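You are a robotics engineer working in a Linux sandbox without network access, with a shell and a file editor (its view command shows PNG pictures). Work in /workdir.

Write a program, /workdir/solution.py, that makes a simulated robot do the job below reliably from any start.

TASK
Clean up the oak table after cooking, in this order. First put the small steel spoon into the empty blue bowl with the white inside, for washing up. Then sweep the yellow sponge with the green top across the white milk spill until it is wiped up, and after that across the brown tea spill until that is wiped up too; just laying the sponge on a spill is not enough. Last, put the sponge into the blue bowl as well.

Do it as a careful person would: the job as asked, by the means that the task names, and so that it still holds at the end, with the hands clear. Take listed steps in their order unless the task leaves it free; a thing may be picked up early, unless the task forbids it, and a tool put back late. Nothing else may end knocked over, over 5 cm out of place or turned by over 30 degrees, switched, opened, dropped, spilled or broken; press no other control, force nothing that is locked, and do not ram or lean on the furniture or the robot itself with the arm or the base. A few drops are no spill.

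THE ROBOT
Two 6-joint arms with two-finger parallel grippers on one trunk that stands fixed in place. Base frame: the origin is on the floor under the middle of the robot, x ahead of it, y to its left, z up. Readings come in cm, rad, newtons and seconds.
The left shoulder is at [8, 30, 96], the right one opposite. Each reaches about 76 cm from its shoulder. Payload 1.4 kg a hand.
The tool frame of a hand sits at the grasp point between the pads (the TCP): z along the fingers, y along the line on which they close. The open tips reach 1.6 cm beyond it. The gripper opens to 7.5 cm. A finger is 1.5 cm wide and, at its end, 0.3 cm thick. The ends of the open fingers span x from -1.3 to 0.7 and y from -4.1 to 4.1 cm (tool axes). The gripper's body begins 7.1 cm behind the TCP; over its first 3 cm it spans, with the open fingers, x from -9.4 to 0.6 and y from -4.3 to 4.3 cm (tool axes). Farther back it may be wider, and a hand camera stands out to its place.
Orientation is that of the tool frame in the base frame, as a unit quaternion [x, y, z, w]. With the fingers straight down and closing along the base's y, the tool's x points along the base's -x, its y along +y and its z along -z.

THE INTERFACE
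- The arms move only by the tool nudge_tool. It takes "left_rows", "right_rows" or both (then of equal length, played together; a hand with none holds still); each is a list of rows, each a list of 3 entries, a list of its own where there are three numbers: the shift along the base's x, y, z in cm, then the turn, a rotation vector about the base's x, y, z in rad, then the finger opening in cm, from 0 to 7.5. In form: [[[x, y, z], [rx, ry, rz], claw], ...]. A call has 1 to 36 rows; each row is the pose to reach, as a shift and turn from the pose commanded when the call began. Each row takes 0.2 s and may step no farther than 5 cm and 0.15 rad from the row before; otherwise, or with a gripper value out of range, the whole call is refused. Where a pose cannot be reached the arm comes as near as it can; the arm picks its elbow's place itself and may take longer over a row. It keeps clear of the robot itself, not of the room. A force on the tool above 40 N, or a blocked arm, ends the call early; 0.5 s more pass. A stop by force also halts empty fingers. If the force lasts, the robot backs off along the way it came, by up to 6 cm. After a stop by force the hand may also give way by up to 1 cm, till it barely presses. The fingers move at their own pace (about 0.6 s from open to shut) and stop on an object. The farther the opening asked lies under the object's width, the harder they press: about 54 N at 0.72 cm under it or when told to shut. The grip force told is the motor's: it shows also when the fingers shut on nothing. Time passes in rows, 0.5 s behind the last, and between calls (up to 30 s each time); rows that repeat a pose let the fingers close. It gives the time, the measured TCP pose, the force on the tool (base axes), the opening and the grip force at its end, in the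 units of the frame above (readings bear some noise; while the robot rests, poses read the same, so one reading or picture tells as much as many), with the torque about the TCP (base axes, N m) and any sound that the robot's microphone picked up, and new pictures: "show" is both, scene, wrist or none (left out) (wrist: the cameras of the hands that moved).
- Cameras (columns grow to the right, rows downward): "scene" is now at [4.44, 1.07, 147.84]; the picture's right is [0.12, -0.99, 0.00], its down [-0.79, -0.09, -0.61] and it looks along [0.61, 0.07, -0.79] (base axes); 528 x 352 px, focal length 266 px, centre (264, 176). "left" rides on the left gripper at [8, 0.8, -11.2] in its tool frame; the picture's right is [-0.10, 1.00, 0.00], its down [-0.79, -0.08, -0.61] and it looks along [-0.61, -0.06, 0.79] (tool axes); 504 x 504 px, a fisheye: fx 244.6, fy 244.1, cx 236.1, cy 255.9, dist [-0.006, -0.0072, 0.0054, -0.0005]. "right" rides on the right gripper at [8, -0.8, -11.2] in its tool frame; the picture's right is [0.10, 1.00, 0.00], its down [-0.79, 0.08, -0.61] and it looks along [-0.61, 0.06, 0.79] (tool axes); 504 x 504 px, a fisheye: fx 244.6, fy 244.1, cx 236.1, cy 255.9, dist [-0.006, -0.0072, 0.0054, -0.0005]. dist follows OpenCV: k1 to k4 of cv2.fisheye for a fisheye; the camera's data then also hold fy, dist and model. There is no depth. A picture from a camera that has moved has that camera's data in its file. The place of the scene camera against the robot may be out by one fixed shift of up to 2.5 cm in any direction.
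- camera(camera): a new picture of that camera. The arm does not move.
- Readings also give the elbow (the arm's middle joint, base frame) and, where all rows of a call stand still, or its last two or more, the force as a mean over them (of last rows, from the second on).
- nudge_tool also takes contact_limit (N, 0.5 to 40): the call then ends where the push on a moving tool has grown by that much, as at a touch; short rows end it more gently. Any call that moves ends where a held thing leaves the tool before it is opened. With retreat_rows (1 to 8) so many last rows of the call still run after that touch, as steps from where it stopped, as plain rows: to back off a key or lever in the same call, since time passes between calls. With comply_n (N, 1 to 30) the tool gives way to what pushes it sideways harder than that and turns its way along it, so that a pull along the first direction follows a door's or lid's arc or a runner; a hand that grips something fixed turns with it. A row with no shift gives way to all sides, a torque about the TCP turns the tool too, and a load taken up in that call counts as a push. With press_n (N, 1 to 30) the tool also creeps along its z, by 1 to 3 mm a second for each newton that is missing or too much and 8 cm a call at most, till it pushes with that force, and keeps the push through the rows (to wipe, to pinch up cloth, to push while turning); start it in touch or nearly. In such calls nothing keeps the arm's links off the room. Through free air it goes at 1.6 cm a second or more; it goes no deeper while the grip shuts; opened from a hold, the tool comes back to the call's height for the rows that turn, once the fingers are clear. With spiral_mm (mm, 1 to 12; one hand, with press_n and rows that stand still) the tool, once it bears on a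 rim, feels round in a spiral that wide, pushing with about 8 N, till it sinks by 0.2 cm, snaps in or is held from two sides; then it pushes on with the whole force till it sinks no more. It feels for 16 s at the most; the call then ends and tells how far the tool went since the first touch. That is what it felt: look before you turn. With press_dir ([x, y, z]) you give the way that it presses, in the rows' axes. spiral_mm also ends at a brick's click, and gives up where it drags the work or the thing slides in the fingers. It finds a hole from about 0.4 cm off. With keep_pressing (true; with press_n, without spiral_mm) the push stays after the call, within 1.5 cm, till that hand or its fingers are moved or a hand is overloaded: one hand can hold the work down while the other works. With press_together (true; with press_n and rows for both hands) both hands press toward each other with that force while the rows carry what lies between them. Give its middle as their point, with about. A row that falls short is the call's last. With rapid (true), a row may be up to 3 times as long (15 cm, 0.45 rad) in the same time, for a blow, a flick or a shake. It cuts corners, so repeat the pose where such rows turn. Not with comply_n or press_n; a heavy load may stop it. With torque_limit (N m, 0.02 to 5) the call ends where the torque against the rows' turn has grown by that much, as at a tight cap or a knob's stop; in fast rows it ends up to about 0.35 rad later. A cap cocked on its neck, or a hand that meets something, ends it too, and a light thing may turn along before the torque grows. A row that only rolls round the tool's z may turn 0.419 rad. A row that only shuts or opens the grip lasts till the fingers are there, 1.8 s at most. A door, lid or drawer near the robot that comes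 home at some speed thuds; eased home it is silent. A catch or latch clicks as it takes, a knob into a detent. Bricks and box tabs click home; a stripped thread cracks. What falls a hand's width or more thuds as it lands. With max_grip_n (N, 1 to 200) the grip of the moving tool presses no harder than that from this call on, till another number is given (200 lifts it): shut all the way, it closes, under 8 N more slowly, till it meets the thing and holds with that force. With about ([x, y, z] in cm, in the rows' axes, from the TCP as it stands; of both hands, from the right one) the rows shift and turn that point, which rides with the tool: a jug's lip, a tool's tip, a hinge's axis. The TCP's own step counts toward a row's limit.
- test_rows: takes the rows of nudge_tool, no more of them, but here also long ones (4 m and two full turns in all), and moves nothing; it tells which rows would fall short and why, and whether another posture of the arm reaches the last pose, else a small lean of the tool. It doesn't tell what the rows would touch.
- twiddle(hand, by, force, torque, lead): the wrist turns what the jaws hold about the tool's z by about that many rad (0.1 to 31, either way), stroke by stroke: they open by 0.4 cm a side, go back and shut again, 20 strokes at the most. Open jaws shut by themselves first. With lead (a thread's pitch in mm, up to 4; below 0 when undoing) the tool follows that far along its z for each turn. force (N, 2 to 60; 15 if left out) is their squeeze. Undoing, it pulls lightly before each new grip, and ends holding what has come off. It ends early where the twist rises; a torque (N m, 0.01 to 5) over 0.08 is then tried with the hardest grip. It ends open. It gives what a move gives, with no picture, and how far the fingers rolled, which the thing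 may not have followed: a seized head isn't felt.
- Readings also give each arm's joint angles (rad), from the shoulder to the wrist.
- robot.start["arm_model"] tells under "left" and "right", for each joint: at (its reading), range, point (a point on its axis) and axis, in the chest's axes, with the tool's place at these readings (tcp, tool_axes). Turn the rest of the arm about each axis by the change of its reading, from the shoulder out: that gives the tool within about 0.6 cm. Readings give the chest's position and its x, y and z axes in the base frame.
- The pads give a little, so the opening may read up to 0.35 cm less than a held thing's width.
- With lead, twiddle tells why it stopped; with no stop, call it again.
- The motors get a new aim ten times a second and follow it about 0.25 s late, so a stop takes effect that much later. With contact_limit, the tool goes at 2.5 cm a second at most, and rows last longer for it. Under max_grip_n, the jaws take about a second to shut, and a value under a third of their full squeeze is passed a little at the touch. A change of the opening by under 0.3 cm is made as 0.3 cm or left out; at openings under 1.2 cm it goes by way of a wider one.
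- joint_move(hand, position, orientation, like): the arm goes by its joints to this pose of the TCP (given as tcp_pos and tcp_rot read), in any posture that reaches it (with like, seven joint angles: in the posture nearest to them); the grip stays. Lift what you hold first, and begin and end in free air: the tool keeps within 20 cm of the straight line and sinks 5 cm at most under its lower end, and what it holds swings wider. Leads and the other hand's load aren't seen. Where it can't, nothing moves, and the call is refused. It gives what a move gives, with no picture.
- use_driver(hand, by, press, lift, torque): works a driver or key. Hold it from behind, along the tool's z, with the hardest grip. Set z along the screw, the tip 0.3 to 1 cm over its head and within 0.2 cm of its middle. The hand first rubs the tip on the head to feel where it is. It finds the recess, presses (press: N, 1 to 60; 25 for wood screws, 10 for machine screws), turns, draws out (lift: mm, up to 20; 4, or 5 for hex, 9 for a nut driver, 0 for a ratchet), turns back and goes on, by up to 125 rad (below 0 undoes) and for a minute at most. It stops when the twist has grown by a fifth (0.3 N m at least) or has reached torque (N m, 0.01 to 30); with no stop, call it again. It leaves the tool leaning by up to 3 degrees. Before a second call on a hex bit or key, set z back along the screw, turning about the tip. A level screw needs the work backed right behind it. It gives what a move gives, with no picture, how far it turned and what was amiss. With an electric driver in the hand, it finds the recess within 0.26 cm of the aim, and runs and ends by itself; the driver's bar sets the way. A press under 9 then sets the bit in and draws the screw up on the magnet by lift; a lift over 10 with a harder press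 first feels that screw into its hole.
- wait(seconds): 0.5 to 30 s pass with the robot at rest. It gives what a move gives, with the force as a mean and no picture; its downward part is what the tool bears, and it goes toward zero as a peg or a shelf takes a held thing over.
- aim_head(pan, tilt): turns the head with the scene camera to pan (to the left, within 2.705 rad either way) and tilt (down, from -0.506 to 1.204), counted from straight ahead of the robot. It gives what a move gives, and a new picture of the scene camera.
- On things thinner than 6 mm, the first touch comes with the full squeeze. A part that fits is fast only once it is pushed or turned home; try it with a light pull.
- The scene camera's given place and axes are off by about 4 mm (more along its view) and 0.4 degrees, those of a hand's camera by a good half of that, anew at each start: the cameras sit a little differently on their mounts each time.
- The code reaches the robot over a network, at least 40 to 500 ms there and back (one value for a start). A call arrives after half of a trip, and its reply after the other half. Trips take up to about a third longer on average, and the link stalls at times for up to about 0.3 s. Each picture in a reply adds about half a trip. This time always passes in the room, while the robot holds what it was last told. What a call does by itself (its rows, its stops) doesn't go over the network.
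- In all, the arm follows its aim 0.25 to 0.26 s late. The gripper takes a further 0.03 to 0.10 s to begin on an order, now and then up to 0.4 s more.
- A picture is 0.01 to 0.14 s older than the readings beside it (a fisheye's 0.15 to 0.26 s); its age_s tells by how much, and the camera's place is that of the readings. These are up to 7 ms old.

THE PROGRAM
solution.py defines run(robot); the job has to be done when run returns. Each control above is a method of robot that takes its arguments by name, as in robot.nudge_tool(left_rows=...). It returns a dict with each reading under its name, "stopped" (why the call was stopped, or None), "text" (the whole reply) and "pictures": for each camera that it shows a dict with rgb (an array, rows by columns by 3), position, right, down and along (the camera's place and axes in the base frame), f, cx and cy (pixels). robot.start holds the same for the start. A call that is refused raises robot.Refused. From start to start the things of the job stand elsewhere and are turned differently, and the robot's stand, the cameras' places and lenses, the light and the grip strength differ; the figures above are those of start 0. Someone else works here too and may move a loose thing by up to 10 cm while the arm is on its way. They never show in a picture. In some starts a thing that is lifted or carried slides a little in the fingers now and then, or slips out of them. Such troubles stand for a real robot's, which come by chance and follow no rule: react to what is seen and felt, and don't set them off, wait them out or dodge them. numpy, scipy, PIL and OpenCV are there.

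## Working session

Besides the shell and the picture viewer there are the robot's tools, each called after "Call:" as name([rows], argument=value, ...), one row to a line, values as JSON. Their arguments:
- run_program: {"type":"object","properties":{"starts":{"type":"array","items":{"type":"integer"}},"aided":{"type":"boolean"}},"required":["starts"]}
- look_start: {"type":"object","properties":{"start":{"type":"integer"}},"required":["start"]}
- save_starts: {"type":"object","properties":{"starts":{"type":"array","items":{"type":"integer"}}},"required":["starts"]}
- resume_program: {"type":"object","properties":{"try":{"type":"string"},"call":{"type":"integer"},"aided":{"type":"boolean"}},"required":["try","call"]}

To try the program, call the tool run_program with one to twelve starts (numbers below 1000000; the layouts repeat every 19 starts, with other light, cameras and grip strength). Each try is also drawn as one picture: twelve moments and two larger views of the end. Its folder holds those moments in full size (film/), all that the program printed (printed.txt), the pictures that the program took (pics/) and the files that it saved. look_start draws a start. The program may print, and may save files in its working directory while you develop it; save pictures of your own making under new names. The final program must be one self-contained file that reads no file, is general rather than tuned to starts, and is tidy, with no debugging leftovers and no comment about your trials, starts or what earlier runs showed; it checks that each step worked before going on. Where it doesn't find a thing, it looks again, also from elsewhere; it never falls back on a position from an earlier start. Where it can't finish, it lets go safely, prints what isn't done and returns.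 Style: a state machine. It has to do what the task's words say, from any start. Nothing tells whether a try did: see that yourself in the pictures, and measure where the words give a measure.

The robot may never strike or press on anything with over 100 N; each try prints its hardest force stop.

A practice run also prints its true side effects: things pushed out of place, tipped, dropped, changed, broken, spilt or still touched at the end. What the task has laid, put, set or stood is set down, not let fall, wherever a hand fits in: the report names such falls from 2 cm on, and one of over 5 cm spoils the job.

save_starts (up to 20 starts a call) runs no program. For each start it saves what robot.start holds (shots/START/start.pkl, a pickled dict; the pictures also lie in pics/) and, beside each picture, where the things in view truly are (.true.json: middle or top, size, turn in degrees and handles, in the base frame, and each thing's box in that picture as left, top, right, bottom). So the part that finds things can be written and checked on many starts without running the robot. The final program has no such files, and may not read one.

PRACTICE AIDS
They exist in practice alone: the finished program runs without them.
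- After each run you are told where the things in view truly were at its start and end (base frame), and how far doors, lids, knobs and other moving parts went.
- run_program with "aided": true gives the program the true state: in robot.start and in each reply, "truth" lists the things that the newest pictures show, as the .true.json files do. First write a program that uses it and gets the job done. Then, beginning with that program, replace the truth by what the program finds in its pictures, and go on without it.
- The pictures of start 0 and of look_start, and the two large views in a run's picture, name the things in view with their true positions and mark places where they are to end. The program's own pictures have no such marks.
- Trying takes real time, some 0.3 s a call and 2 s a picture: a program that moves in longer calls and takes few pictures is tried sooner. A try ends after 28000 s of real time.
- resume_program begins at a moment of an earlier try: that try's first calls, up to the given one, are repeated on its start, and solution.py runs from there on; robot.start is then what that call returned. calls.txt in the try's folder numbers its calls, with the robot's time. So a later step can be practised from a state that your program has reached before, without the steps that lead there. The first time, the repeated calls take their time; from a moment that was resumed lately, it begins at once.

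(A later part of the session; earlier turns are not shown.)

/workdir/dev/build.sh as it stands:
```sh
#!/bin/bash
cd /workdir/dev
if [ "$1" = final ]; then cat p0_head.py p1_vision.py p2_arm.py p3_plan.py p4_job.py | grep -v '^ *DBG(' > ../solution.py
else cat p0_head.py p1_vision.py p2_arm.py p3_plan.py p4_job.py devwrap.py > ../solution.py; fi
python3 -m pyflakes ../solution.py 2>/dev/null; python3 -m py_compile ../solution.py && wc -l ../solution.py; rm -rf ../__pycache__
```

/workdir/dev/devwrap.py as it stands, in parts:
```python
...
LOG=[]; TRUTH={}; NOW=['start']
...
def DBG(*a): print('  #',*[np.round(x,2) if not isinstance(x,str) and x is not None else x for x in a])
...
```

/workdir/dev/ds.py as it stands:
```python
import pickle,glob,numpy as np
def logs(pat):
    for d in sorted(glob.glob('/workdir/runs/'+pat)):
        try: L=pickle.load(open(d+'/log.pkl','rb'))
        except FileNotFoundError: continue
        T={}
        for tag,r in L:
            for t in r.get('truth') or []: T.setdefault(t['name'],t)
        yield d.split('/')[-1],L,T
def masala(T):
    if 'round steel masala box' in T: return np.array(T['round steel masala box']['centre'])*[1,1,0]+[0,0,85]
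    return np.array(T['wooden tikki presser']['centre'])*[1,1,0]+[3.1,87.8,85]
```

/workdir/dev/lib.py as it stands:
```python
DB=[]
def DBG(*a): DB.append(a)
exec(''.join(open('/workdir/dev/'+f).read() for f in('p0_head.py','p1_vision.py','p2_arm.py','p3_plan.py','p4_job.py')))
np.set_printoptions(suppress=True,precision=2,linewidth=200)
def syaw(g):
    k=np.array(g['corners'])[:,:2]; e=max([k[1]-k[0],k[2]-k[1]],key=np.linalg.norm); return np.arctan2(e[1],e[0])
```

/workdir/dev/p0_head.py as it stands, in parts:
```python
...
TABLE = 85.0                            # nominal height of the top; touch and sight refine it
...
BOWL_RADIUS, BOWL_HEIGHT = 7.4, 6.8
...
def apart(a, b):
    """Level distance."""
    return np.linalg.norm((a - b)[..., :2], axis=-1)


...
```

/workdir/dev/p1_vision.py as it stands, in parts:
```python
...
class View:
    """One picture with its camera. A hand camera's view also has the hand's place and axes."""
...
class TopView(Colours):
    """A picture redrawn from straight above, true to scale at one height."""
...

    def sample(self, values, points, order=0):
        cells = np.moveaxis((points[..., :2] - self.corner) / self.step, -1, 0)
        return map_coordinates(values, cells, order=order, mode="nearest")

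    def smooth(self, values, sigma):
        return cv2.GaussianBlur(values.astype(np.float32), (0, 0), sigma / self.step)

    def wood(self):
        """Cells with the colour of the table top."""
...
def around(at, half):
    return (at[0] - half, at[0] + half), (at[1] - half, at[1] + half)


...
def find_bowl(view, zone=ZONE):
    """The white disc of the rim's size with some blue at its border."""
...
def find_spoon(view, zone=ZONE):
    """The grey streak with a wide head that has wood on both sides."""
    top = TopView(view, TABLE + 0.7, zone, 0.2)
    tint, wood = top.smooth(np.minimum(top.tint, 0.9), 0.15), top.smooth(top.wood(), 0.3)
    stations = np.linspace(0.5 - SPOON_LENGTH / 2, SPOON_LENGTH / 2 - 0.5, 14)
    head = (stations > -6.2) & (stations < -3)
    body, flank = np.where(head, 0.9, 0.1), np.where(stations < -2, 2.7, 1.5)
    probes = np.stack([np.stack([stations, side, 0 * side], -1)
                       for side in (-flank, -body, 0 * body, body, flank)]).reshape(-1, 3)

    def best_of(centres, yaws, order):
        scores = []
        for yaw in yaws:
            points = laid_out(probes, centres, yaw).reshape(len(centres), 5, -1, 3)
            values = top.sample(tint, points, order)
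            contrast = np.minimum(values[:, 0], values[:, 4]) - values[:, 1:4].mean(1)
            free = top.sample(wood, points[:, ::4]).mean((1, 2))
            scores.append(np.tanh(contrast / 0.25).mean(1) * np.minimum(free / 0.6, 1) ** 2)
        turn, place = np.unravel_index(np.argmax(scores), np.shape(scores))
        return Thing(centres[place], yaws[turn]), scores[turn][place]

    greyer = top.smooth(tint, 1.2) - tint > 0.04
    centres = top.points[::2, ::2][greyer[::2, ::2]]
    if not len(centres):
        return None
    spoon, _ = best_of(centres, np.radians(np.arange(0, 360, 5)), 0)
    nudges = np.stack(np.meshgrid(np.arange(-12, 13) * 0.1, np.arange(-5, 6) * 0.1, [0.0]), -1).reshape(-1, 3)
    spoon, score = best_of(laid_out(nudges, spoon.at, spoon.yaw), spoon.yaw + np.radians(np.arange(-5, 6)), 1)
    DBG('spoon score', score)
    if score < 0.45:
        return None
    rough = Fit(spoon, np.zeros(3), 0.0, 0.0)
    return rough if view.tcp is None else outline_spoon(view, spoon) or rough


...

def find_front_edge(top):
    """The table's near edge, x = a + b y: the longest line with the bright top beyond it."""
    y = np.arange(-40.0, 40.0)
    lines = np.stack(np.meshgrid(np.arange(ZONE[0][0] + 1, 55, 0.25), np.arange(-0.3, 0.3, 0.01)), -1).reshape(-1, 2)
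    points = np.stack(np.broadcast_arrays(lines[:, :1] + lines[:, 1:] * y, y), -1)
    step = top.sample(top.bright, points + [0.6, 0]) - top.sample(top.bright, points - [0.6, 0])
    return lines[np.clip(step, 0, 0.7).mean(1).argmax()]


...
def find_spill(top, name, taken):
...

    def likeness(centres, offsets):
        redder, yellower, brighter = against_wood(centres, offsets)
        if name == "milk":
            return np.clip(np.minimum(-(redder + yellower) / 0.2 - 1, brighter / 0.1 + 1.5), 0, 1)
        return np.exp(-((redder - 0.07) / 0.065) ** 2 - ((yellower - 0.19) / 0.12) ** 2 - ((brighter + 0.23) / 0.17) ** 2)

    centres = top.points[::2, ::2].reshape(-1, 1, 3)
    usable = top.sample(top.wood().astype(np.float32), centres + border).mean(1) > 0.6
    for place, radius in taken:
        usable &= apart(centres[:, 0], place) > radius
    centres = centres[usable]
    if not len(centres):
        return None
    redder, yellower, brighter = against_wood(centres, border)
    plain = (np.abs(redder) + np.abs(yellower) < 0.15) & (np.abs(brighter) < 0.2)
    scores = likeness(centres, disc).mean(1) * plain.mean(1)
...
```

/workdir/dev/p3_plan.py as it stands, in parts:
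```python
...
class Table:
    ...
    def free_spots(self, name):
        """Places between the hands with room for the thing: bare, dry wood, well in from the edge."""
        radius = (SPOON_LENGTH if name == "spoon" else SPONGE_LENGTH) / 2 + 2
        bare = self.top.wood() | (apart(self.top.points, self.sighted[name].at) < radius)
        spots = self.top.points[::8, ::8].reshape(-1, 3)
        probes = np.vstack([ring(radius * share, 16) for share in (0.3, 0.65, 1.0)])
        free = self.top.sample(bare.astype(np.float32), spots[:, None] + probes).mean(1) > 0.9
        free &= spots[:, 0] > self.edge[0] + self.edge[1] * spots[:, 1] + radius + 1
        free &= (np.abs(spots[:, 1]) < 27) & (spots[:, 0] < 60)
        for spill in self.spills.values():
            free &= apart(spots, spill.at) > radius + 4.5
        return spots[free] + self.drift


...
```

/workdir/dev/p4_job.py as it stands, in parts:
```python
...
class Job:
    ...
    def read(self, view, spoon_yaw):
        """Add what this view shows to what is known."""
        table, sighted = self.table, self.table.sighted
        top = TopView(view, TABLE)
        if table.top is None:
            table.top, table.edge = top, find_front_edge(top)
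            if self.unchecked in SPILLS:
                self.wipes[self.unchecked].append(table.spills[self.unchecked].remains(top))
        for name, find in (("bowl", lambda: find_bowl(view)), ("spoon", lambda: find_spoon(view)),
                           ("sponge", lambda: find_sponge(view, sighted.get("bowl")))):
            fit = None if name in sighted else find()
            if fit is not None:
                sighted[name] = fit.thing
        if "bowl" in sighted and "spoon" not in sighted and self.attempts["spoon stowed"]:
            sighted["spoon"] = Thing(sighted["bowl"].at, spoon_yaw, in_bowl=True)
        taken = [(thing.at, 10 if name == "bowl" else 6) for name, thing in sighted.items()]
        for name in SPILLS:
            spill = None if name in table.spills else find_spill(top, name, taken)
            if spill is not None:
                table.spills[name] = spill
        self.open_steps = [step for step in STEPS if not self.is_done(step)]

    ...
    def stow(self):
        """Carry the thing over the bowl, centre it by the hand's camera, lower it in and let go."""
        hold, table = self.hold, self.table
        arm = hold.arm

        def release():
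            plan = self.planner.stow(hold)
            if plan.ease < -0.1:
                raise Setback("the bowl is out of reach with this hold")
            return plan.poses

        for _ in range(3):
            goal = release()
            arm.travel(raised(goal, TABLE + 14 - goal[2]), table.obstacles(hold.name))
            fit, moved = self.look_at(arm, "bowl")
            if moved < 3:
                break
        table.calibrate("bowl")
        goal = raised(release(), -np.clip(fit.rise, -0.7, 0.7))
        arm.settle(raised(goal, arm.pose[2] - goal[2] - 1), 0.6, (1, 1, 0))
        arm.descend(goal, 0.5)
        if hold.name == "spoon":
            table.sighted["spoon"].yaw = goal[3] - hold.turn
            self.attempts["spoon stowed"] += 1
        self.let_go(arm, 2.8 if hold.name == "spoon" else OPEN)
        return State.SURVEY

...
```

View /tmp/a.png

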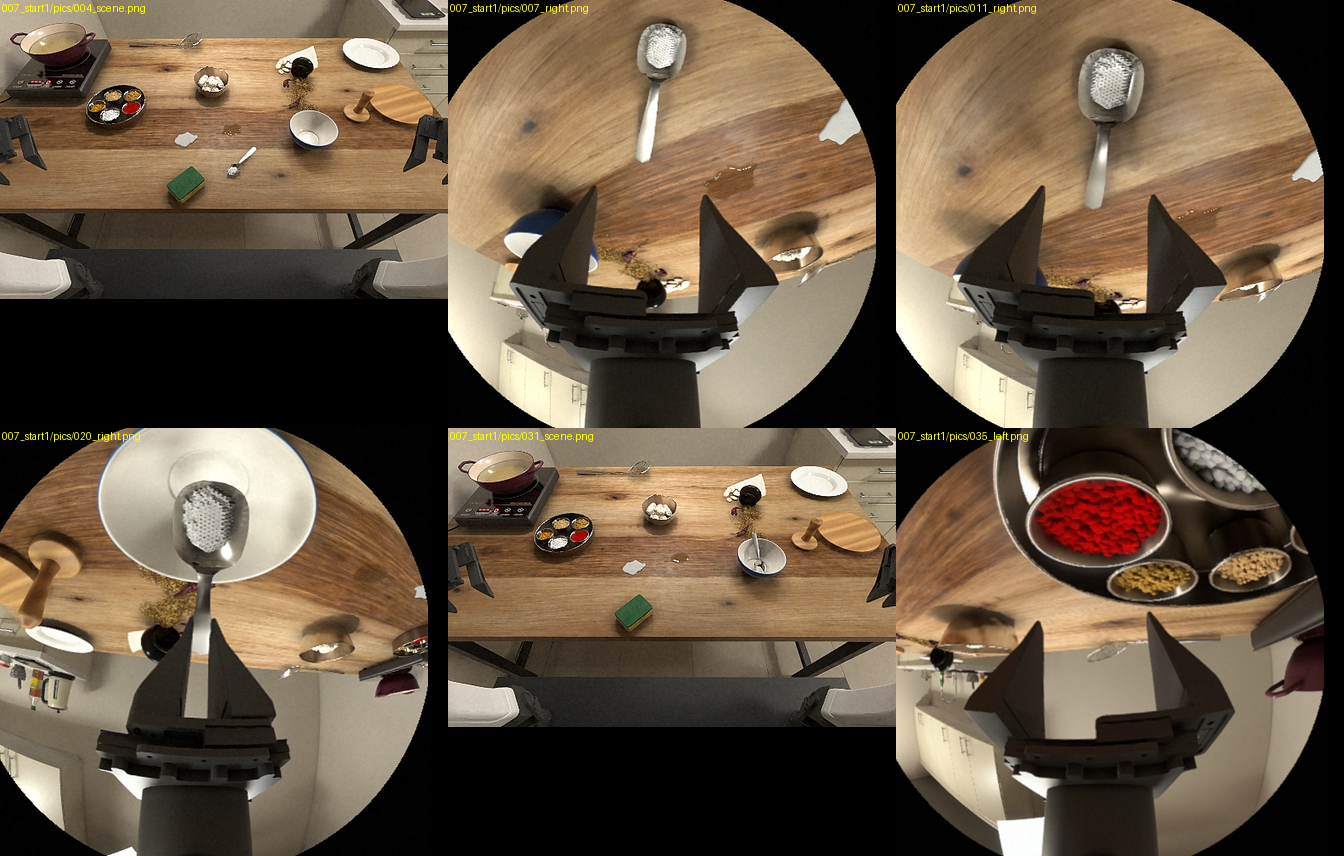

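```bash
cd /workdir/dev; python3 - <<'E'
s=open('p1_vision.py').read()
s=s.replace('''    tint, wood = top.smooth(np.minimum(top.tint, 0.9), 0.15), top.smooth(top.wood(), 0.3)
''','''    tint, wood = top.smooth(np.minimum(top.tint, 0.9), 0.15), top.smooth(top.wood(), 0.3)
    tint[top.smooth(top.white, 0.3) < np.median(top.white) - 0.5] = 0.5
''')
s=s.replace("free = top.sample(wood, points[:, ::4]).mean((1, 2))","free = top.sample(wood, points[:, ::4]).mean(2).min(1)")
s=s.replace("    if score < 0.45:","    if score < 0.5:")
s=s.replace('''def find_front_edge''','''def shows_spoon(view, bowl):
    """Whether dark steel breaks the even white inside the bowl."""
    top = TopView(view, TABLE + BOWL_HEIGHT, around(bowl.at, 10))
    darker = cv2.morphologyEx(top.white, cv2.MORPH_BLACKHAT, cv2.getStructuringElement(cv2.MORPH_ELLIPSE, (15, 15)))
    area = (darker[apart(top.points, bowl.at) < BOWL_RADIUS - 0.9] > 0.25).sum() * top.step ** 2
    DBG('dark area', area)
    return area > 1.5


def find_front_edge''')
open('p1_vision.py','w').write(s)
s=open('p4_job.py').read()
s=s.replace('''        if "bowl" in sighted and "spoon" not in sighted and self.attempts["spoon stowed"]:
''','''        if "bowl" in sighted and "spoon" not in sighted and shows_spoon(view, sighted["bowl"]):
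''').replace('''            self.attempts["spoon stowed"] += 1
''','')
open('p4_job.py','w').write(s)
s=open('devwrap.py').read()
s=s.replace("LOG=[];","import builtins\n_F=[]\ndef print(*a):\n    if not _F: _F.append(open('dev.txt','w'))\n    builtins.print(*a,file=_F[0],flush=True)\n    if str(a[0]).startswith(('Setback','Stopped','All')): builtins.print(f'[c{len(LOG)-1}]',*a)\nLOG=[];")
open('devwrap.py','w').write(s)
E
cat > tv.py <<'E'
from lib import *; from ds import *; import sys
for nm,L,T in logs(sys.argv[1]):
  T=dict(T); o=nm+' '; n=0
  for tag,r in L:
    for t in r.get('truth') or []: T[t['name']]=t
    if tag=='start' or 'scene' not in (r.get('pictures') or {}) or tag not in('scene','survey','park'): continue
    v=View(r['pictures']['scene']); DB.clear(); b=find_bowl(v); sp=find_spoon(v)
    if b: shows_spoon(v,b.thing)
    D={d[0]:d[1] for d in DB}; n+=1
    o+=f"[s{D.get('spoon score',0):.2f} d{D.get('dark area',-1):.1f}{' IN' if T['steel spice spoon']['centre'][2]>87 else ''}] "
    if n>=int(sys.argv[2]): break
  print(o)
E
python3 tv.py '00[5-7]_*' 3
```

```text
005_start12 [s0.85 d33.4] [s0.57 d35.3 IN] 
005_start5 [s0.86 d-1.0] [s0.54 d8.1 IN] 
006_start19 [s0.80 d1.8] [s0.83 d0.8] [s0.82 d1.2] 
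006_start20 [s0.79 d0.0] [s0.78 d0.0] [s0.82 d0.0] 
006_start21 [s0.79 d0.1] [s0.80 d0.1] [s0.82 d0.0] 
006_start22 [s0.82 d0.1] [s0.81 d0.1] [s0.83 d0.0] 
006_start23 [s0.82 d0.0] [s0.81 d0.1] [s0.86 d0.1] 
006_start24 [s0.86 d0.0] [s0.85 d0.0] [s0.88 d0.0] 
006_start25 [s0.87 d0.1] [s0.85 d0.0] [s0.88 d0.1] 
006_start26 [s0.85 d0.0] [s0.87 d0.0] [s0.87 d0.0] 
006_start28 [s0.86 d0.0] [s0.88 d0.0] [s0.87 d0.0] 
006_start29 [s0.88 d0.0] [s0.88 d0.0] [s0.89 d0.0] 
006_start30 [s0.86 d0.0] [s0.87 d1.9] [s0.87 d0.5] 
006_start31 [s0.84 d0.0] [s0.84 d0.1] [s0.86 d0.3] 
007_start1 [s0.74 d0.4] [s0.57 d21.2 IN] [s0.37 d21.1 IN] 
```

```bash
cd /workdir/dev; cat > t11.py <<'E'
from lib import *; from ds import *; from common import top as topim
ims=[]
for nm,L,T in logs('00[57]_*'):
  S=[r for t,r in L if t in('park','survey') and 'scene' in (r.get('pictures') or {})]
  r=S[1] if nm.startswith('007') else S[-1]
  v=View(r['pictures']['scene']); sp=find_spoon(v); print(nm,sp.thing,DB[-1]); a=sp.thing.at
  ims.append(topim(r['pictures']['scene'],a[0]-12,a[0]+12,a[1]-12,a[1]+12,85.7,0.1)[:238,:238])
cv2.imwrite('/tmp/a.png',np.hstack(ims)[...,::-1])
E
python3 t11.py
```

```text
005_start12 Thing(at=array([ 60.5, -59.2,  85. ]), yaw=np.float64(4.747295565424576), on_side=False, in_bowl=False) ('spoon score', np.float32(0.57297707))
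005_start5 Thing(at=array([ 64.42, -57.4 ,  85.  ]), yaw=np.float64(4.817108735504349), on_side=False, in_bowl=False) ('spoon score', np.float32(0.5388269))
007_start1 Thing(at=array([26.5, 50.7, 85. ]), yaw=np.float64(1.5533430342749535), on_side=False, in_bowl=False) ('spoon score', np.float32(0.5709837))
```

View /tmp/a.png

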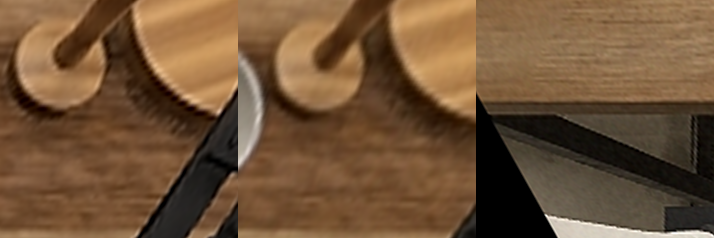

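```bash
cd /workdir/dev; python3 - <<'E'
s=open('p1_vision.py').read()
s=s.replace('''    def sample(self, values, points, order=0):
        cells = np.moveaxis((points[..., :2] - self.corner) / self.step, -1, 0)
        return map_coordinates(values, cells, order=order, mode="nearest")
''','''    def sample(self, values, points, order=0):
        """The map's values at these points; beyond its border, masks are false and the rest goes on unchanged."""
        cells = np.moveaxis((points[..., :2] - self.corner) / self.step, -1, 0)
        return map_coordinates(values, cells, order=order, mode="constant" if values.dtype == bool else "nearest")
''')
s=s.replace("top.smooth(top.wood(), 0.3)\n","top.smooth(top.wood(), 0.3) > 0.4\n").replace("top.wood().astype(np.float32)","top.wood()")
s=s.replace("return area > 1.5","return area > 3.5")
open('p1_vision.py','w').write(s)
s=open('p3_plan.py').read().replace("bare.astype(np.float32)","bare"); open('p3_plan.py','w').write(s)
E
python3 tv.py '00[57]_*' 3;  python3 tv.py '006_*' 1 | tr '\n' ' '; ./build.sh
```

```text
005_start12 [s0.85 d33.4] [s0.48 d35.3 IN] 
005_start5 [s0.86 d-1.0] [s0.49 d8.1 IN] 
007_start1 [s0.74 d0.4] [s0.37 d21.2 IN] [s0.37 d21.1 IN] 
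006_start19 [s0.80 d1.8]  006_start20 [s0.79 d0.0]  006_start21 [s0.79 d0.1]  006_start22 [s0.82 d0.1]  006_start23 [s0.82 d0.0]  006_start24 [s0.86 d0.0]  006_start25 [s0.87 d0.1]  006_start26 [s0.85 d0.0]  006_start28 [s0.86 d0.0]  006_start29 [s0.88 d0.0]  006_start30 [s0.86 d0.0]  006_start31 [s0.84 d0.0]  1187 ../solution.py
```

Call:
run_program(starts=[1], aided=true)

```text
start 1: the program ran to its end; ended at 214 s after 123 calls; force stops 0; side effects: none; picture: runs/008_start1/film.png
truly, at the start (base frame, cm): steel spice spoon middle [42.8, -6.2, 85.6], turned -39.0 degrees; cereal bowl middle [51.2, -28.6, 88.4], turned -109.0 degrees; sponge middle [33.8, 10.6, 86.6]; salt cup middle [60.6, 40.2, 86.8], turned -90.0 degrees; red chilli powder cup middle [64.0, 33.3, 86.8], turned -90.0 degrees; round steel masala box middle [66.1, 39.3, 86.7], turned -90.0 degrees; turmeric cup middle [64.8, 46.1, 86.8], turned -90.0 degrees; coriander powder cup middle [70.7, 34.6, 86.8], turned -90.0 degrees; dry mango powder cup middle [70.6, 42.0, 86.8], turned -90.0 degrees; wooden tikki presser middle [63.0, -48.5, 90.8], turned -90.0 degrees; long dried red chilli middle [68.9, -26.5, 85.5], turned -90.0 degrees; boiled plump grey arbi middle [74.7, 3.4, 86.7]; hob's higher key middle [75.0, 57.5, 90.8], slid to -0.0 (shut 0.0, open 0.2)
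truly, at the end (base frame, cm): steel spice spoon middle [54.2, -28.4, 89.6], turned 9.0 degrees; cereal bowl middle [51.2, -28.6, 88.4], turned -109.0 degrees; sponge middle [51.3, -28.6, 90.3]; salt cup middle [60.6, 40.2, 86.8], turned -90.0 degrees; wooden tikki presser middle [63.0, -48.5, 90.8], turned -90.0 degrees; turmeric cup middle [64.8, 46.1, 86.8], turned -90.0 degrees; red chilli powder cup middle [64.0, 33.3, 86.8], turned -90.0 degrees; round steel masala box middle [66.1, 39.3, 86.7], turned -90.0 degrees
truly, parts that move: hob's higher key slides from 0 (shut) to 2 (open) mm: -0 at the start, -0 to -0 on the way, -0 at the end
[c123] All is done.
```

```bash
cd /workdir; sed -n '42,200p' runs/008_start1/dev.txt | cut -c1-150 | sed 's/array//g; s/dtype=float64//g; s/  */ /g'
```

```text
 seen bowl [ 52.22 -28.18] 6 err [1.02 0.42] z88.4
 seen sponge [34.79 10.8 ] 134 err [0.99 0.2 ] z86.6
 seen spoon [ 52.22 -28.18] 0 in err [-1.98 0.22] z89.6
 spills {'milk': ([53.24, 13.06]), 'tea': ([57.74, -3.13])} left {'milk': ([], ), 'tea': ([], )} drift 
 hold sponge left turn 3.1 lean 25 True
STATE pick call 24 milk
 c25 t48.1 l n16 d[ 5.3 -33.5 -7.8] -> [33.52 11.63 95.51] h-46 l26 F[-0.3, 0.6, 1.4] op7.5 g0.0 
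 look c26 sponge [33.45 10.52] 134 moved 0.6 tilt [-1.8 0.5] rise -1.0 misfit 0.4 err [-0.35 -0.08] z86.6
 c27 t49.5 l n2 d[-0.5 -0.7 -1.5] -> [32.84 10.82 94.09] h-47 l25 F[-1.8, -0.2, 1.5] op7.5 g0.2 
 c28 t50.5 l n2 d[ 0.2 0.1 -1.6] -> [33.11 10.85 92.67] h-46 l25 F[0.9, -0.1, 2.5] op7.5 g0.1 
 c29 t51.5 l n2 d[-0.1 0.1 -1.7] -> [32.91 10.95 91.04] h-46 l25 F[1.7, -1.1, 3.3] op7.5 g0.0 
 look c30 sponge [33.3 10.68] 134 moved 0.2 tilt [-1.4 1.2] rise -0.7 misfit 0.4 err [-0.5 0.08] z86.6
 c31 t52.9 l n2 d[-0. 0.2 -1.6] -> [32.9 11.03 89.42] h-46 l25 F[-1.1, -0.6, 3.0] op7.5 g0.1 
 c32 t53.9 l n2 d[-0. 0.1 -1.6] -> [32.91 11.13 87.75] h-46 l25 F[-0.5, -0.9, 2.8] op7.5 g0.0 
 c33 t56.1 l n8 P d[0 0 0] -> [32.89 11.17 87.22] h-45 l25 F[-0.9, -0.3, 5.6] op7.49 g0.0 
 c34 t57.2 l n2 d[0. 0. 0.6] -> [32.88 11.16 87.27] h-45 l25 F[-0.8, -0.5, -0.4] op7.49 g0.0 
 c35 t58.3 l n2 d[0. 0. 0.5] -> [32.63 11.3 87.31] h-45 l24 F[0.4, -0.4, 0.0] op7.5 g0.0 
 c36 t59.3 l n2 d[ 0.3 -0.1 0.5] -> [32.73 11.2 87.64] h-46 l25 F[0.5, 0.4, -2.4] op7.5 g0.0 
 c37 t61.1 l n5 d[0 0 0] -> [32.82 11.23 87.81] h-45 l25 F[-0.1, -0.7, 0.3] op4.34 g6.5 
 c38 t62.5 l n3 d[0. 0. 2.5] -> [32.93 11.21 90.1 ] h-45 l25 F[-0.3, -0.6, -3.0] op4.34 g6.6 
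STATE wipe call 38 milk
 c39 t65.3 l n11 d[20.8 8.8 -0.4] -> [53.63 19.75 90.45] h-21 l26 F[-6.3, -0.1, -1.1] op4.34 g7.4 
 c40 t66.4 l n2 d[ 0.1 0.2 -1.2] -> [53.7 20.09 89.16] h-20 l25 F[-10.2, 1.9, -1.2] op4.34 g7.1 
 c41 t67.4 l n2 d[ 0. -0.1 -1.2] -> [54.05 19.95 88.31] h-20 l25 F[-3.0, -0.5, 1.3] op4.34 g6.6 
 c42 t69.6 l n8 P d[0 0 0] -> [54.21 19.88 87.39] h-20 l26 F[0.9, -0.3, 4.6] op4.35 g7.7 
 c43 t72.7 l n12 P d[ -4.8 -13.2 0. ] -> [51.24 8.39 87.36] h-17 l29 F[-2.9, 6.2, 5.2] op4.34 g7.8 
 c44 t75.7 l n12 P d[ 4.8 13.2 0. ] -> [54.02 15.68 87.22] h-23 l30 F[-7.1, -4.0, 6.4] op4.3 g4.8 
 c45 t78.7 l n12 P d[ -3.4 -13.7 0. ] -> [52.38 8.28 87.39] h-17 l29 F[-1.4, 4.1, 5.6] op4.34 g6.7 
 c46 t81.7 l n12 P d[ 4.8 13.2 0. ] -> [55.32 15.53 87.23] h-23 l30 F[-7.8, -4.1, 5.6] op4.3 g5.2 
 c47 t84.8 l n12 P d[ -7.6 -12.1 0. ] -> [52.06 9.96 87.45] h-15 l34 F[-1.8, 8.7, 5.8] op4.3 g4.9 
 c48 t87.8 l n12 P d[ 4.8 13.2 0. ] -> [53.62 15.47 87.22] h-24 l33 F[-6.3, -5.8, 6.7] op4.29 g4.7 
 c49 t89.0 l n3 d[0. 0. 2.5] -> [53.75 18.01 87.33] h-20 l31 F[1.5, -3.6, 2.7] op4.35 g7.6 
 c50 t90.3 l n3 d[-0.1 -2.5 2.4] -> [52.64 18.02 87.78] h-23 l28 F[1.3, 0.0, -2.1] op4.34 g7.3 
 c51 t91.5 l n3 d[ 1. -2.5 1.9] -> [53.17 15.66 89.6 ] h-25 l32 F[5.1, -0.7, -0.9] op4.34 g7.1 
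STATE set_down call 51 tea
 c52 t93.4 l n5 d[0.9 8.7 0.1] -> [54. 24.13 90.82] h-20 l27 F[-5.5, 0.2, -1.3] op4.34 g6.6 
 c53 t94.5 l n2 d[ 0.1 0.2 -1.4] -> [54.13 24.21 89.44] h-20 l25 F[-6.1, 0.5, -0.6] op4.34 g7.6 
 c54 t95.5 l n2 d[-0. 0.1 -1.4] -> [54.48 24.36 88.51] h-20 l26 F[0.1, -1.3, 2.1] op4.34 g6.8 
 c55 t97.7 l n8 P d[0 0 0] -> [54.56 24.35 87.33] h-20 l26 F[1.1, -1.0, 3.3] op4.34 g7.3 
 c56 t99.5 l n5 d[0 0 0] -> [54.53 24.35 87.22] h-20 l26 F[-1.1, -0.3, 1.2] op7.5 g0.1 
 c57 t101.6 l n7 d[0. 0. 6.] -> [54.14 24.42 91.19] h-20 l24 F[0.5, 0.2, -2.0] op7.5 g0.1 
STATE survey call 57 tea
 c58 t105.0 l n14 d[-26.1 20.6 11.8] -> [ 28.21 44.91 103.54] h28 l17 F[0.3, -0.8, -2.8] op7.5 g0.1 
 # bowl score 0.99
 # spoon score 0.32
 # dark area 21.5
 seen bowl [ 52.24 -28.2 ] 1 err [1.04 0.4 ] z88.4
 seen sponge [57.57 24.25] 159 err [1.67 0.35] z86.6
 seen spoon [ 52.24 -28.2 ] 0 in err [-1.96 0.2 ] z89.6
 spills {'milk': ([53.24, 13.06]), 'tea': ([57.74, -3.13])} left {'milk': ([0.11], dtype=float32), 'tea': ([], )} dr
 hold sponge left turn 3.1 lean 40 True
STATE pick call 59 tea
 c60 t112.3 l n13 d[ 26.6 -20. -8.5] -> [54.98 25.31 95.98] h-20 l41 F[-2.9, 1.7, 0.5] op7.5 g0.1 
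 look c61 sponge [55.3 23.98] 160 moved 1.0 tilt [-1.5 0.2] rise -0.9 misfit 0.5 err [-0.6 0.08] z86.6
 c62 t113.9 l n3 d[-1.2 -0.8 -1.7] -> [53.6 24.55 93.35] h-21 l39 F[4.4, 0.6, 0.3] op7.5 g0.1 
 c63 t114.7 l n1 d[ 0.2 -0. -0.7] -> [53.75 24.55 92.69] h-20 l40 F[3.5, -0.1, 1.4] op7.5 g0.1 
 c64 t115.8 l n2 d[ 0.1 -0. -1.7] -> [54.09 24.55 92.19] h-20 l41 F[1.4, 1.1, 2.5] op7.5 g0.1 
 look c65 sponge [55.15 23.87] 160 moved 0.2 tilt [-1.6 0.7] rise -0.6 misfit 0.5 err [-0.75 -0.03] z86.6
 c66 t117.1 l n2 d[-0.4 -0.2 -1.2] -> [53.58 24.31 90.83] h-19 l40 F[1.0, 0.8, 1.4] op7.5 g0.0 
 c67 t118.2 l n2 d[ 0.1 0.1 -1.5] -> [53.76 24.28 89.39] h-20 l40 F[-1.8, 0.8, 1.6] op7.5 g0.0 
 c68 t119.3 l n2 d[-0.1 0.1 -1.6] -> [53.73 24.5 87.56] h-19 l40 F[3.4, 0.2, 0.8] op7.5 g0.0 
 c69 t121.6 l n8 P d[0 0 0] -> [53.73 24.47 87.19] h-19 l41 F[-1.1, -0.6, 5.9] op7.49 g0.0 
 c70 t122.6 l n2 d[0. 0. 0.6] -> [53.71 24.38 87.24] h-19 l40 F[-0.9, 0.0, 2.4] op7.49 g0.1 
 c71 t123.7 l n2 d[0. 0.1 0.5] -> [53.72 24.55 87.3 ] h-19 l40 F[-1.9, 0.0, -1.8] op7.5 g0.2 
 c72 t124.7 l n2 d[ 0. -0.1 0.5] -> [53.54 24.43 87.34] h-19 l40 F[-1.8, -0.2, -2.0] op7.5 g0.1 
 c73 t125.7 l n2 d[0.2 0. 0.4] -> [53.69 24.36 87.67] h-19 l40 F[5.1, 0.1, -1.4] op7.5 g0.1 
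 c74 t127.5 l n5 d[0 0 0] -> [53.83 24.39 87.78] h-20 l40 F[1.0, -0.1, -0.3] op4.34 g6.4 
 c75 t128.8 l n3 d[0. 0. 2.5] -> [53.47 24.33 89.8 ] h-20 l40 F[0.0, -0.6, -1.9] op4.32 g6.5 
STATE wipe call 75 tea
 c76 t131.4 l n10 d[ 5. -20.6 -0.1] -> [58.72 3.94 90.84] h-30 l42 F[-7.0, 3.5, -1.3] op4.32 g6.2 
 c77 t132.5 l n2 d[-0.3 -0.2 -1.4] -> [58.58 3.93 89.46] h-30 l40 F[4.7, -2.5, 1.7] op4.32 g6.4 
 c78 t133.6 l n2 d[-0.1 -0.2 -1.5] -> [58.6 3.64 88.46] h-30 l40 F[-1.8, 1.2, 2.1] op4.32 g5.9 
 c79 t135.8 l n8 P d[0 0 0] -> [58.87 3.45 87.87] h-30 l42 F[0.4, 0.4, 4.6] op4.34 g7.1 
 c80 t138.8 l n12 P d[ -7. -12.1 0. ] -> [54.23 -7.75 87.82] h-27 l46 F[-6.1, 9.9, 3.5] op4.34 g7.4 
 c81 t141.9 l n12 P d[ 7. 12.1 0. ] -> [59.08 0.06 87.47] h-33 l47 F[-3.8, -1.5, 5.9] op4.34 g6.9 
 c82 t144.9 l n12 P d[ -5.7 -12.9 0. ] -> [56.51 -7.37 87.71] h-25 l47 F[-4.8, 10.7, 7.0] op4.3 g5.1 
 c83 t147.9 l n12 P d[ 7. 12.1 0. ] -> [60.04 -1.57 87.56] h-35 l48 F[-2.4, -2.8, 6.3] op4.3 g6.3 
 c84 t150.9 l n12 P d[ -9.6 -10.6 0. ] -> [55.47 -5.63 87.68] h-23 l50 F[-1.0, 8.7, 8.7] op4.29 g5.1 
 c85 t154.0 l n12 P d[ 7. 12.1 0. ] -> [57.54 -1.65 87.44] h-37 l51 F[-7.7, -2.4, 5.8] op4.29 g4.4 
 c86 t155.2 l n3 d[0. 0. 2.5] -> [58.13 0.08 87.56] h-33 l49 F[-1.0, -3.3, 3.3] op4.34 g7.3 
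 c87 t156.4 l n3 d[-0.6 -1.7 2.4] -> [57.43 0.83 87.92] h-34 l46 F[3.2, -2.9, 0.4] op4.34 g7.0 
 c88 t157.7 l n3 d[ 0.1 -2.5 2. ] -> [57.01 0.14 88.42] h-35 l47 F[7.0, -3.9, -0.4] op4.32 g6.3 
 c89 t158.9 l n3 d[ 0.5 -1.8 1.5] -> [57.04 -1.25 89.21] h-37 l49 F[0.5, 0.0, -0.9] op4.32 g5.7 
STATE set_down call 89 sponge
 c90 t161.3 l n7 d[-9.7 -9.7 0.5] -> [ 47.5 -11.34 91.07] h-40 l42 F[1.4, -2.0, -0.6] op4.32 g6.5 
 c91 t162.3 l n2 d[-0.1 0.4 -1.4] -> [ 47.28 -11.12 89.9 ] h-40 l40 F[-5.3, 5.2, -0.8] op4.32 g5.9 
 c92 t163.3 l n2 d[ 0.1 0.1 -1.9] -> [ 47.55 -11.21 88.45] h-40 l41 F[-0.9, -0.2, 2.1] op4.32 g6.1 
 c93 t165.6 l n8 P d[0 0 0] -> [ 47.65 -11.31 88.11] h-40 l41 F[0.6, -1.3, 3.7] op4.34 g6.8 
 c94 t167.8 l n5 d[0 0 0] -> [ 47.59 -11.37 88.27] h-40 l41 F[1.6, -0.8, 0.8] op7.5 g0.0 
 c95 t169.8 l n7 d[0. 0. 6.] -> [ 47.29 -10.99 91.69] h-40 l39 F[-0.4, 0.7, -1.9] op7.5 g0.2 
STATE survey call 95 sponge
 c96 t175.1 l n23 d[-19.3 56. 11.3] -> [ 28.21 45.07 103.8 ] h29 l18 F[-1.3, -1.8, -2.9] op7.5 g0.0 
 # bowl score 0.99
 # spoon score 0.32
 # dark area 21.88
 seen bowl [ 52.21 -28.18] 1 err [1.01 0.42] z88.4
 seen sponge [ 51.43 -11.79] 138 err [1.83 0.11] z86.6
 seen spoon [ 52.21 -28.18] 0 in err [-1.99 0.22] z89.6
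 spills {'milk': ([53.24, 13.06]), 'tea': ([57.74, -3.13])} left {'milk': ([0.11], dtype=float32), 'tea': ([0.18], dtype=float32)
 hold sponge right turn 3.1 lean 25 True
STATE pick call 97 sponge
 c98 t182.8 r n16 d[21.5 33.9 -8.8] -> [ 49.69 -11.07 95.52] h-42 l25 F[0.6, -0.3, 2.5] op7.49 g0.0 
 look c99 sponge [ 49.67 -11.47] 134 moved 0.5 tilt [-2.4 -0.2] rise -1.0 misfit 0.5 err [0.07 0.43] z86.6
 c100 t184.2 r n2 d[-0.4 0. -1.5] -> [ 49.15 -11.17 93.64] h-46 l25 F[-0.9, -1.2, 0.8] op7.49 g0.0 
 c101 t185.2 r n2 d[ 0.1 0.1 -1.1] -> [ 49.07 -11.09 91.88] h-46 l25 F[4.7, 2.1, 2.1] op7.49 g0.1 
 c102 t186.0 r n1 d[ 0.2 0.1 -0.9] -> [ 49.33 -11.02 90.93] h-46 l25 F[8.4, 5.8, 1.0] op7.49 g0.0 
 look c103 sponge [ 49.55 -11.23] 134 moved 0.3 tilt [-1.4 0.8] rise -0.7 misfit 0.4 err [-0.05 0.67] z86.6
 c104 t187.5 r n2 d[-0.2 0.2 -1.6] -> [ 49.06 -11.04 89.27] h-46 l25 F[3.6, 2.1, 1.8] op7.49 g0.0 
 c105 t188.5 r n2 d[ 0.1 0.3 -1.5] -> [ 49.34 -10.69 88.72] h-46 l25 F[2.8, 0.7, 2.2] op7.49 g0.0 
 c106 t190.7 r n8 P d[0 0 0] -> [ 49.43 -10.62 86.94] h-46 l26 F[2.0, 1.4, 3.7] op7.49 g0.2 
 c107 t191.7 r n2 d[0. 0. 0.6] -> [ 49.39 -10.64 87.03] h-46 l26 F[-0.2, -0.6, 0.0] op7.49 g0.0 
 c108 t192.8 r n2 d[0. 0. 0.5] -> [ 49.23 -10.72 87.27] h-46 l25 F[-4.9, -3.5, -1.5] op7.49 g0.0 
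 c109 t193.8 r n2 d[0.2 0.1 0.3] -> [ 49.4 -10.49 87.5 ] h-46 l26 F[-7.3, -3.8, -1.6] op7.49 g0.0 
 c110 t195.6 r n5 d[0 0 0] -> [ 49.42 -10.51 87.52] h-46 l26 F[-2.3, -3.0, 0.7] op4.34 g7.8 
 c111 t196.8 r n3 d[0. 0. 2.5] -> [ 49.03 -10.71 88.62] h-46 l25 F[1.6, -0.1, -2.2] op4.3 g6.3 
 c112 t197.9 r n2 d[0.4 0.2 1.4] -> [ 49.66 -10.35 90.35] h-46 l26 F[0.7, -0.6, -2.2] op4.3 g6.7 
STATE stow call 112 sponge
 c113 t200.7 r n11 d[ 0.4 -17.7 8.7] -> [ 50.3 -27.97 99.42] h-0 l25 F[4.0, 0.8, 0.2] op4.3 g6.6 
 # bowl score 0.7
 look c114 bowl [ 51.1 -28.51] 1 moved 0.6 tilt [-0.4 0.1] rise -0.2 misfit 0.4 err [-0.1 0.09] z88.4
 c115 t202.1 r n2 d[ 0.2 -0.5 -1.6] -> [ 50.23 -28.42 97.79] h0 l25 F[6.5, 1.1, 2.9] op4.3 g6.1 
 c116 t203.1 r n2 d[ 0.3 -0.1 -1.6] -> [ 50.59 -28.49 96.37] h0 l26 F[4.6, 0.4, 2.8] op4.3 g6.2 
 c117 t204.1 r n2 d[-0.1 -0. -1.8] -> [ 50.45 -28.51 94.75] h0 l25 F[6.1, 0.4, 1.8] op4.3 g6.4 
 c118 t205.1 r n2 d[ 0. -0. -1.8] -> [ 50.6 -28.53 93.45] h0 l26 F[2.2, -0.4, 2.2] op4.32 g6.7 
 c119 t206.4 r n3 d[-0.1 0. -2.1] -> [ 50.63 -28.58 92.03] h-0 l26 F[3.4, -0.2, 3.4] op4.32 g7.2 
 c120 t208.2 r n5 d[0 0 0] -> [ 50.68 -28.58 91.92] h-0 l26 F[-0.6, 0.2, 1.8] op7.5 g0.1 
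 c121 t210.2 r n7 d[0. 0. 6.] -> [ 50.47 -28.57 96.55] h-0 l24 F[-1.6, 0.1, -2.0] op7.5 g0.0 
STATE survey call 121 sponge
 c122 t213.1 r n11 d[-22.5 -16.4 6.5] -> [ 28.3 -45.14 102.99] h-29 l17 F[-0.7, -0.2, -2.8] op7.5 g0.0 
 # bowl score 0.84
 # spoon score 0.49
 # dark area 6.94
 seen bowl [ 51.9 -27.98] -2 err [0.7 0.62] z88.4
 seen sponge [ 51.9 -27.98] 0 in err [0.6 0.62] z90.3
 seen spoon [ 51.9 -27.98] 0 in err [-2.3 0.42] z89.6
 spills {'milk': ([53.24, 13.06]), 'tea': ([57.74, -3.13])} left {'milk': ([0.11], dtype=float32), 'tea': ([0.18], dtype=float32)
All is done.
```

View /workdir/runs/008_start1/film.png

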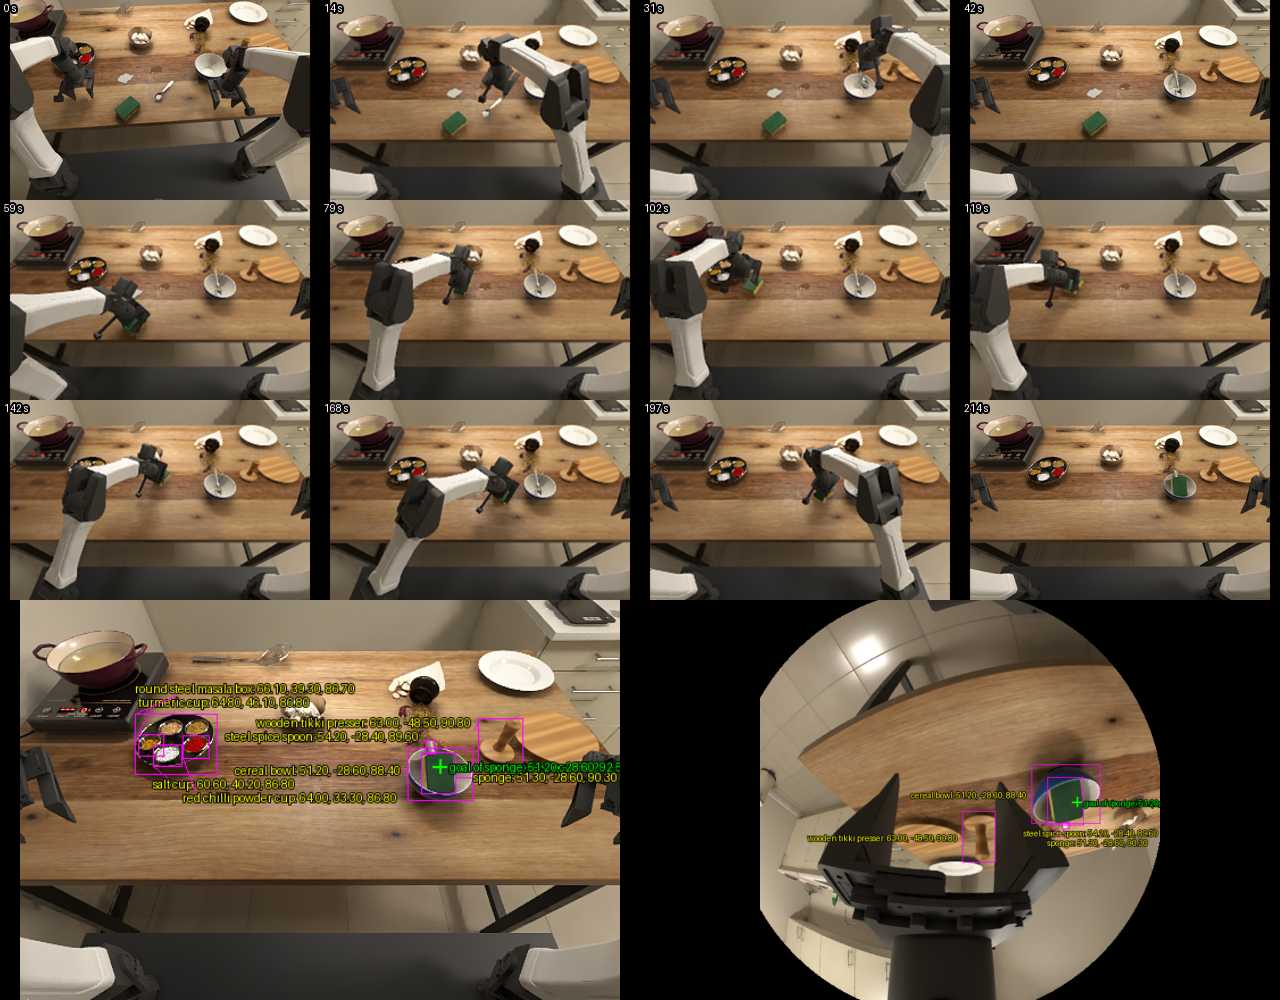

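```bash
cd /workdir/dev; cat > sp.py <<'E'
# before/after top views of the spills at every survey
from ds import *; from common import top; import cv2,sys,re
rows=[]
for pat in sys.argv[1:]:
  for n,L,T in logs(pat):
    txt=open(f'/workdir/runs/{n}/dev.txt').read(); m=re.search(r"'milk': array\(\[(.*?)\]\), 'tea': array\(\[(.*?)\]\)",txt)
    if not m: continue
    c=(np.array(eval(m.group(1)))+np.array(eval(m.group(2))))/2
    S=[r['pictures']['scene'] for t,r in L if t=='survey' and 'scene' in (r.get('pictures') or {})]
    ims=[top(p,c[0]-8,c[0]+8,c[1]-15,c[1]+15,85,0.1)[:158,:298].copy() for p in (S[0],S[-1])]
    cv2.putText(ims[0],n,(2,12),0,0.45,(255,255,0)); rows.append(np.hstack(ims))
if len(rows)%2: rows.append(rows[0]*0)
cv2.imwrite('/tmp/a.png',np.vstack([np.hstack(rows[k:k+2]) for k in range(0,len(rows),2)])[...,::-1])
E
python3 sp.py '008_*'; cat > t11.py <<'E'
from lib import *; from ds import *
for nm,L,T in logs('008_*'):
  r=[r for t,r in L if 'scene' in (r.get('pictures') or {})][-1]
  exec(open('p1_vision.py').read().replace('score < 0.5','score < 0.1'))
  print(find_spoon(View(r['pictures']['scene'])),DB)
E
python3 t11.py
```

```text
Fit(thing=Thing(at=array([ 64.8, -28.4,  85. ]), yaw=np.float64(5.602506898901797), on_side=False, in_bowl=False), tilt=array([0., 0., 0.]), rise=0.0, misfit=0.0) [('spoon score', np.float64(0.492199182510376))]
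```

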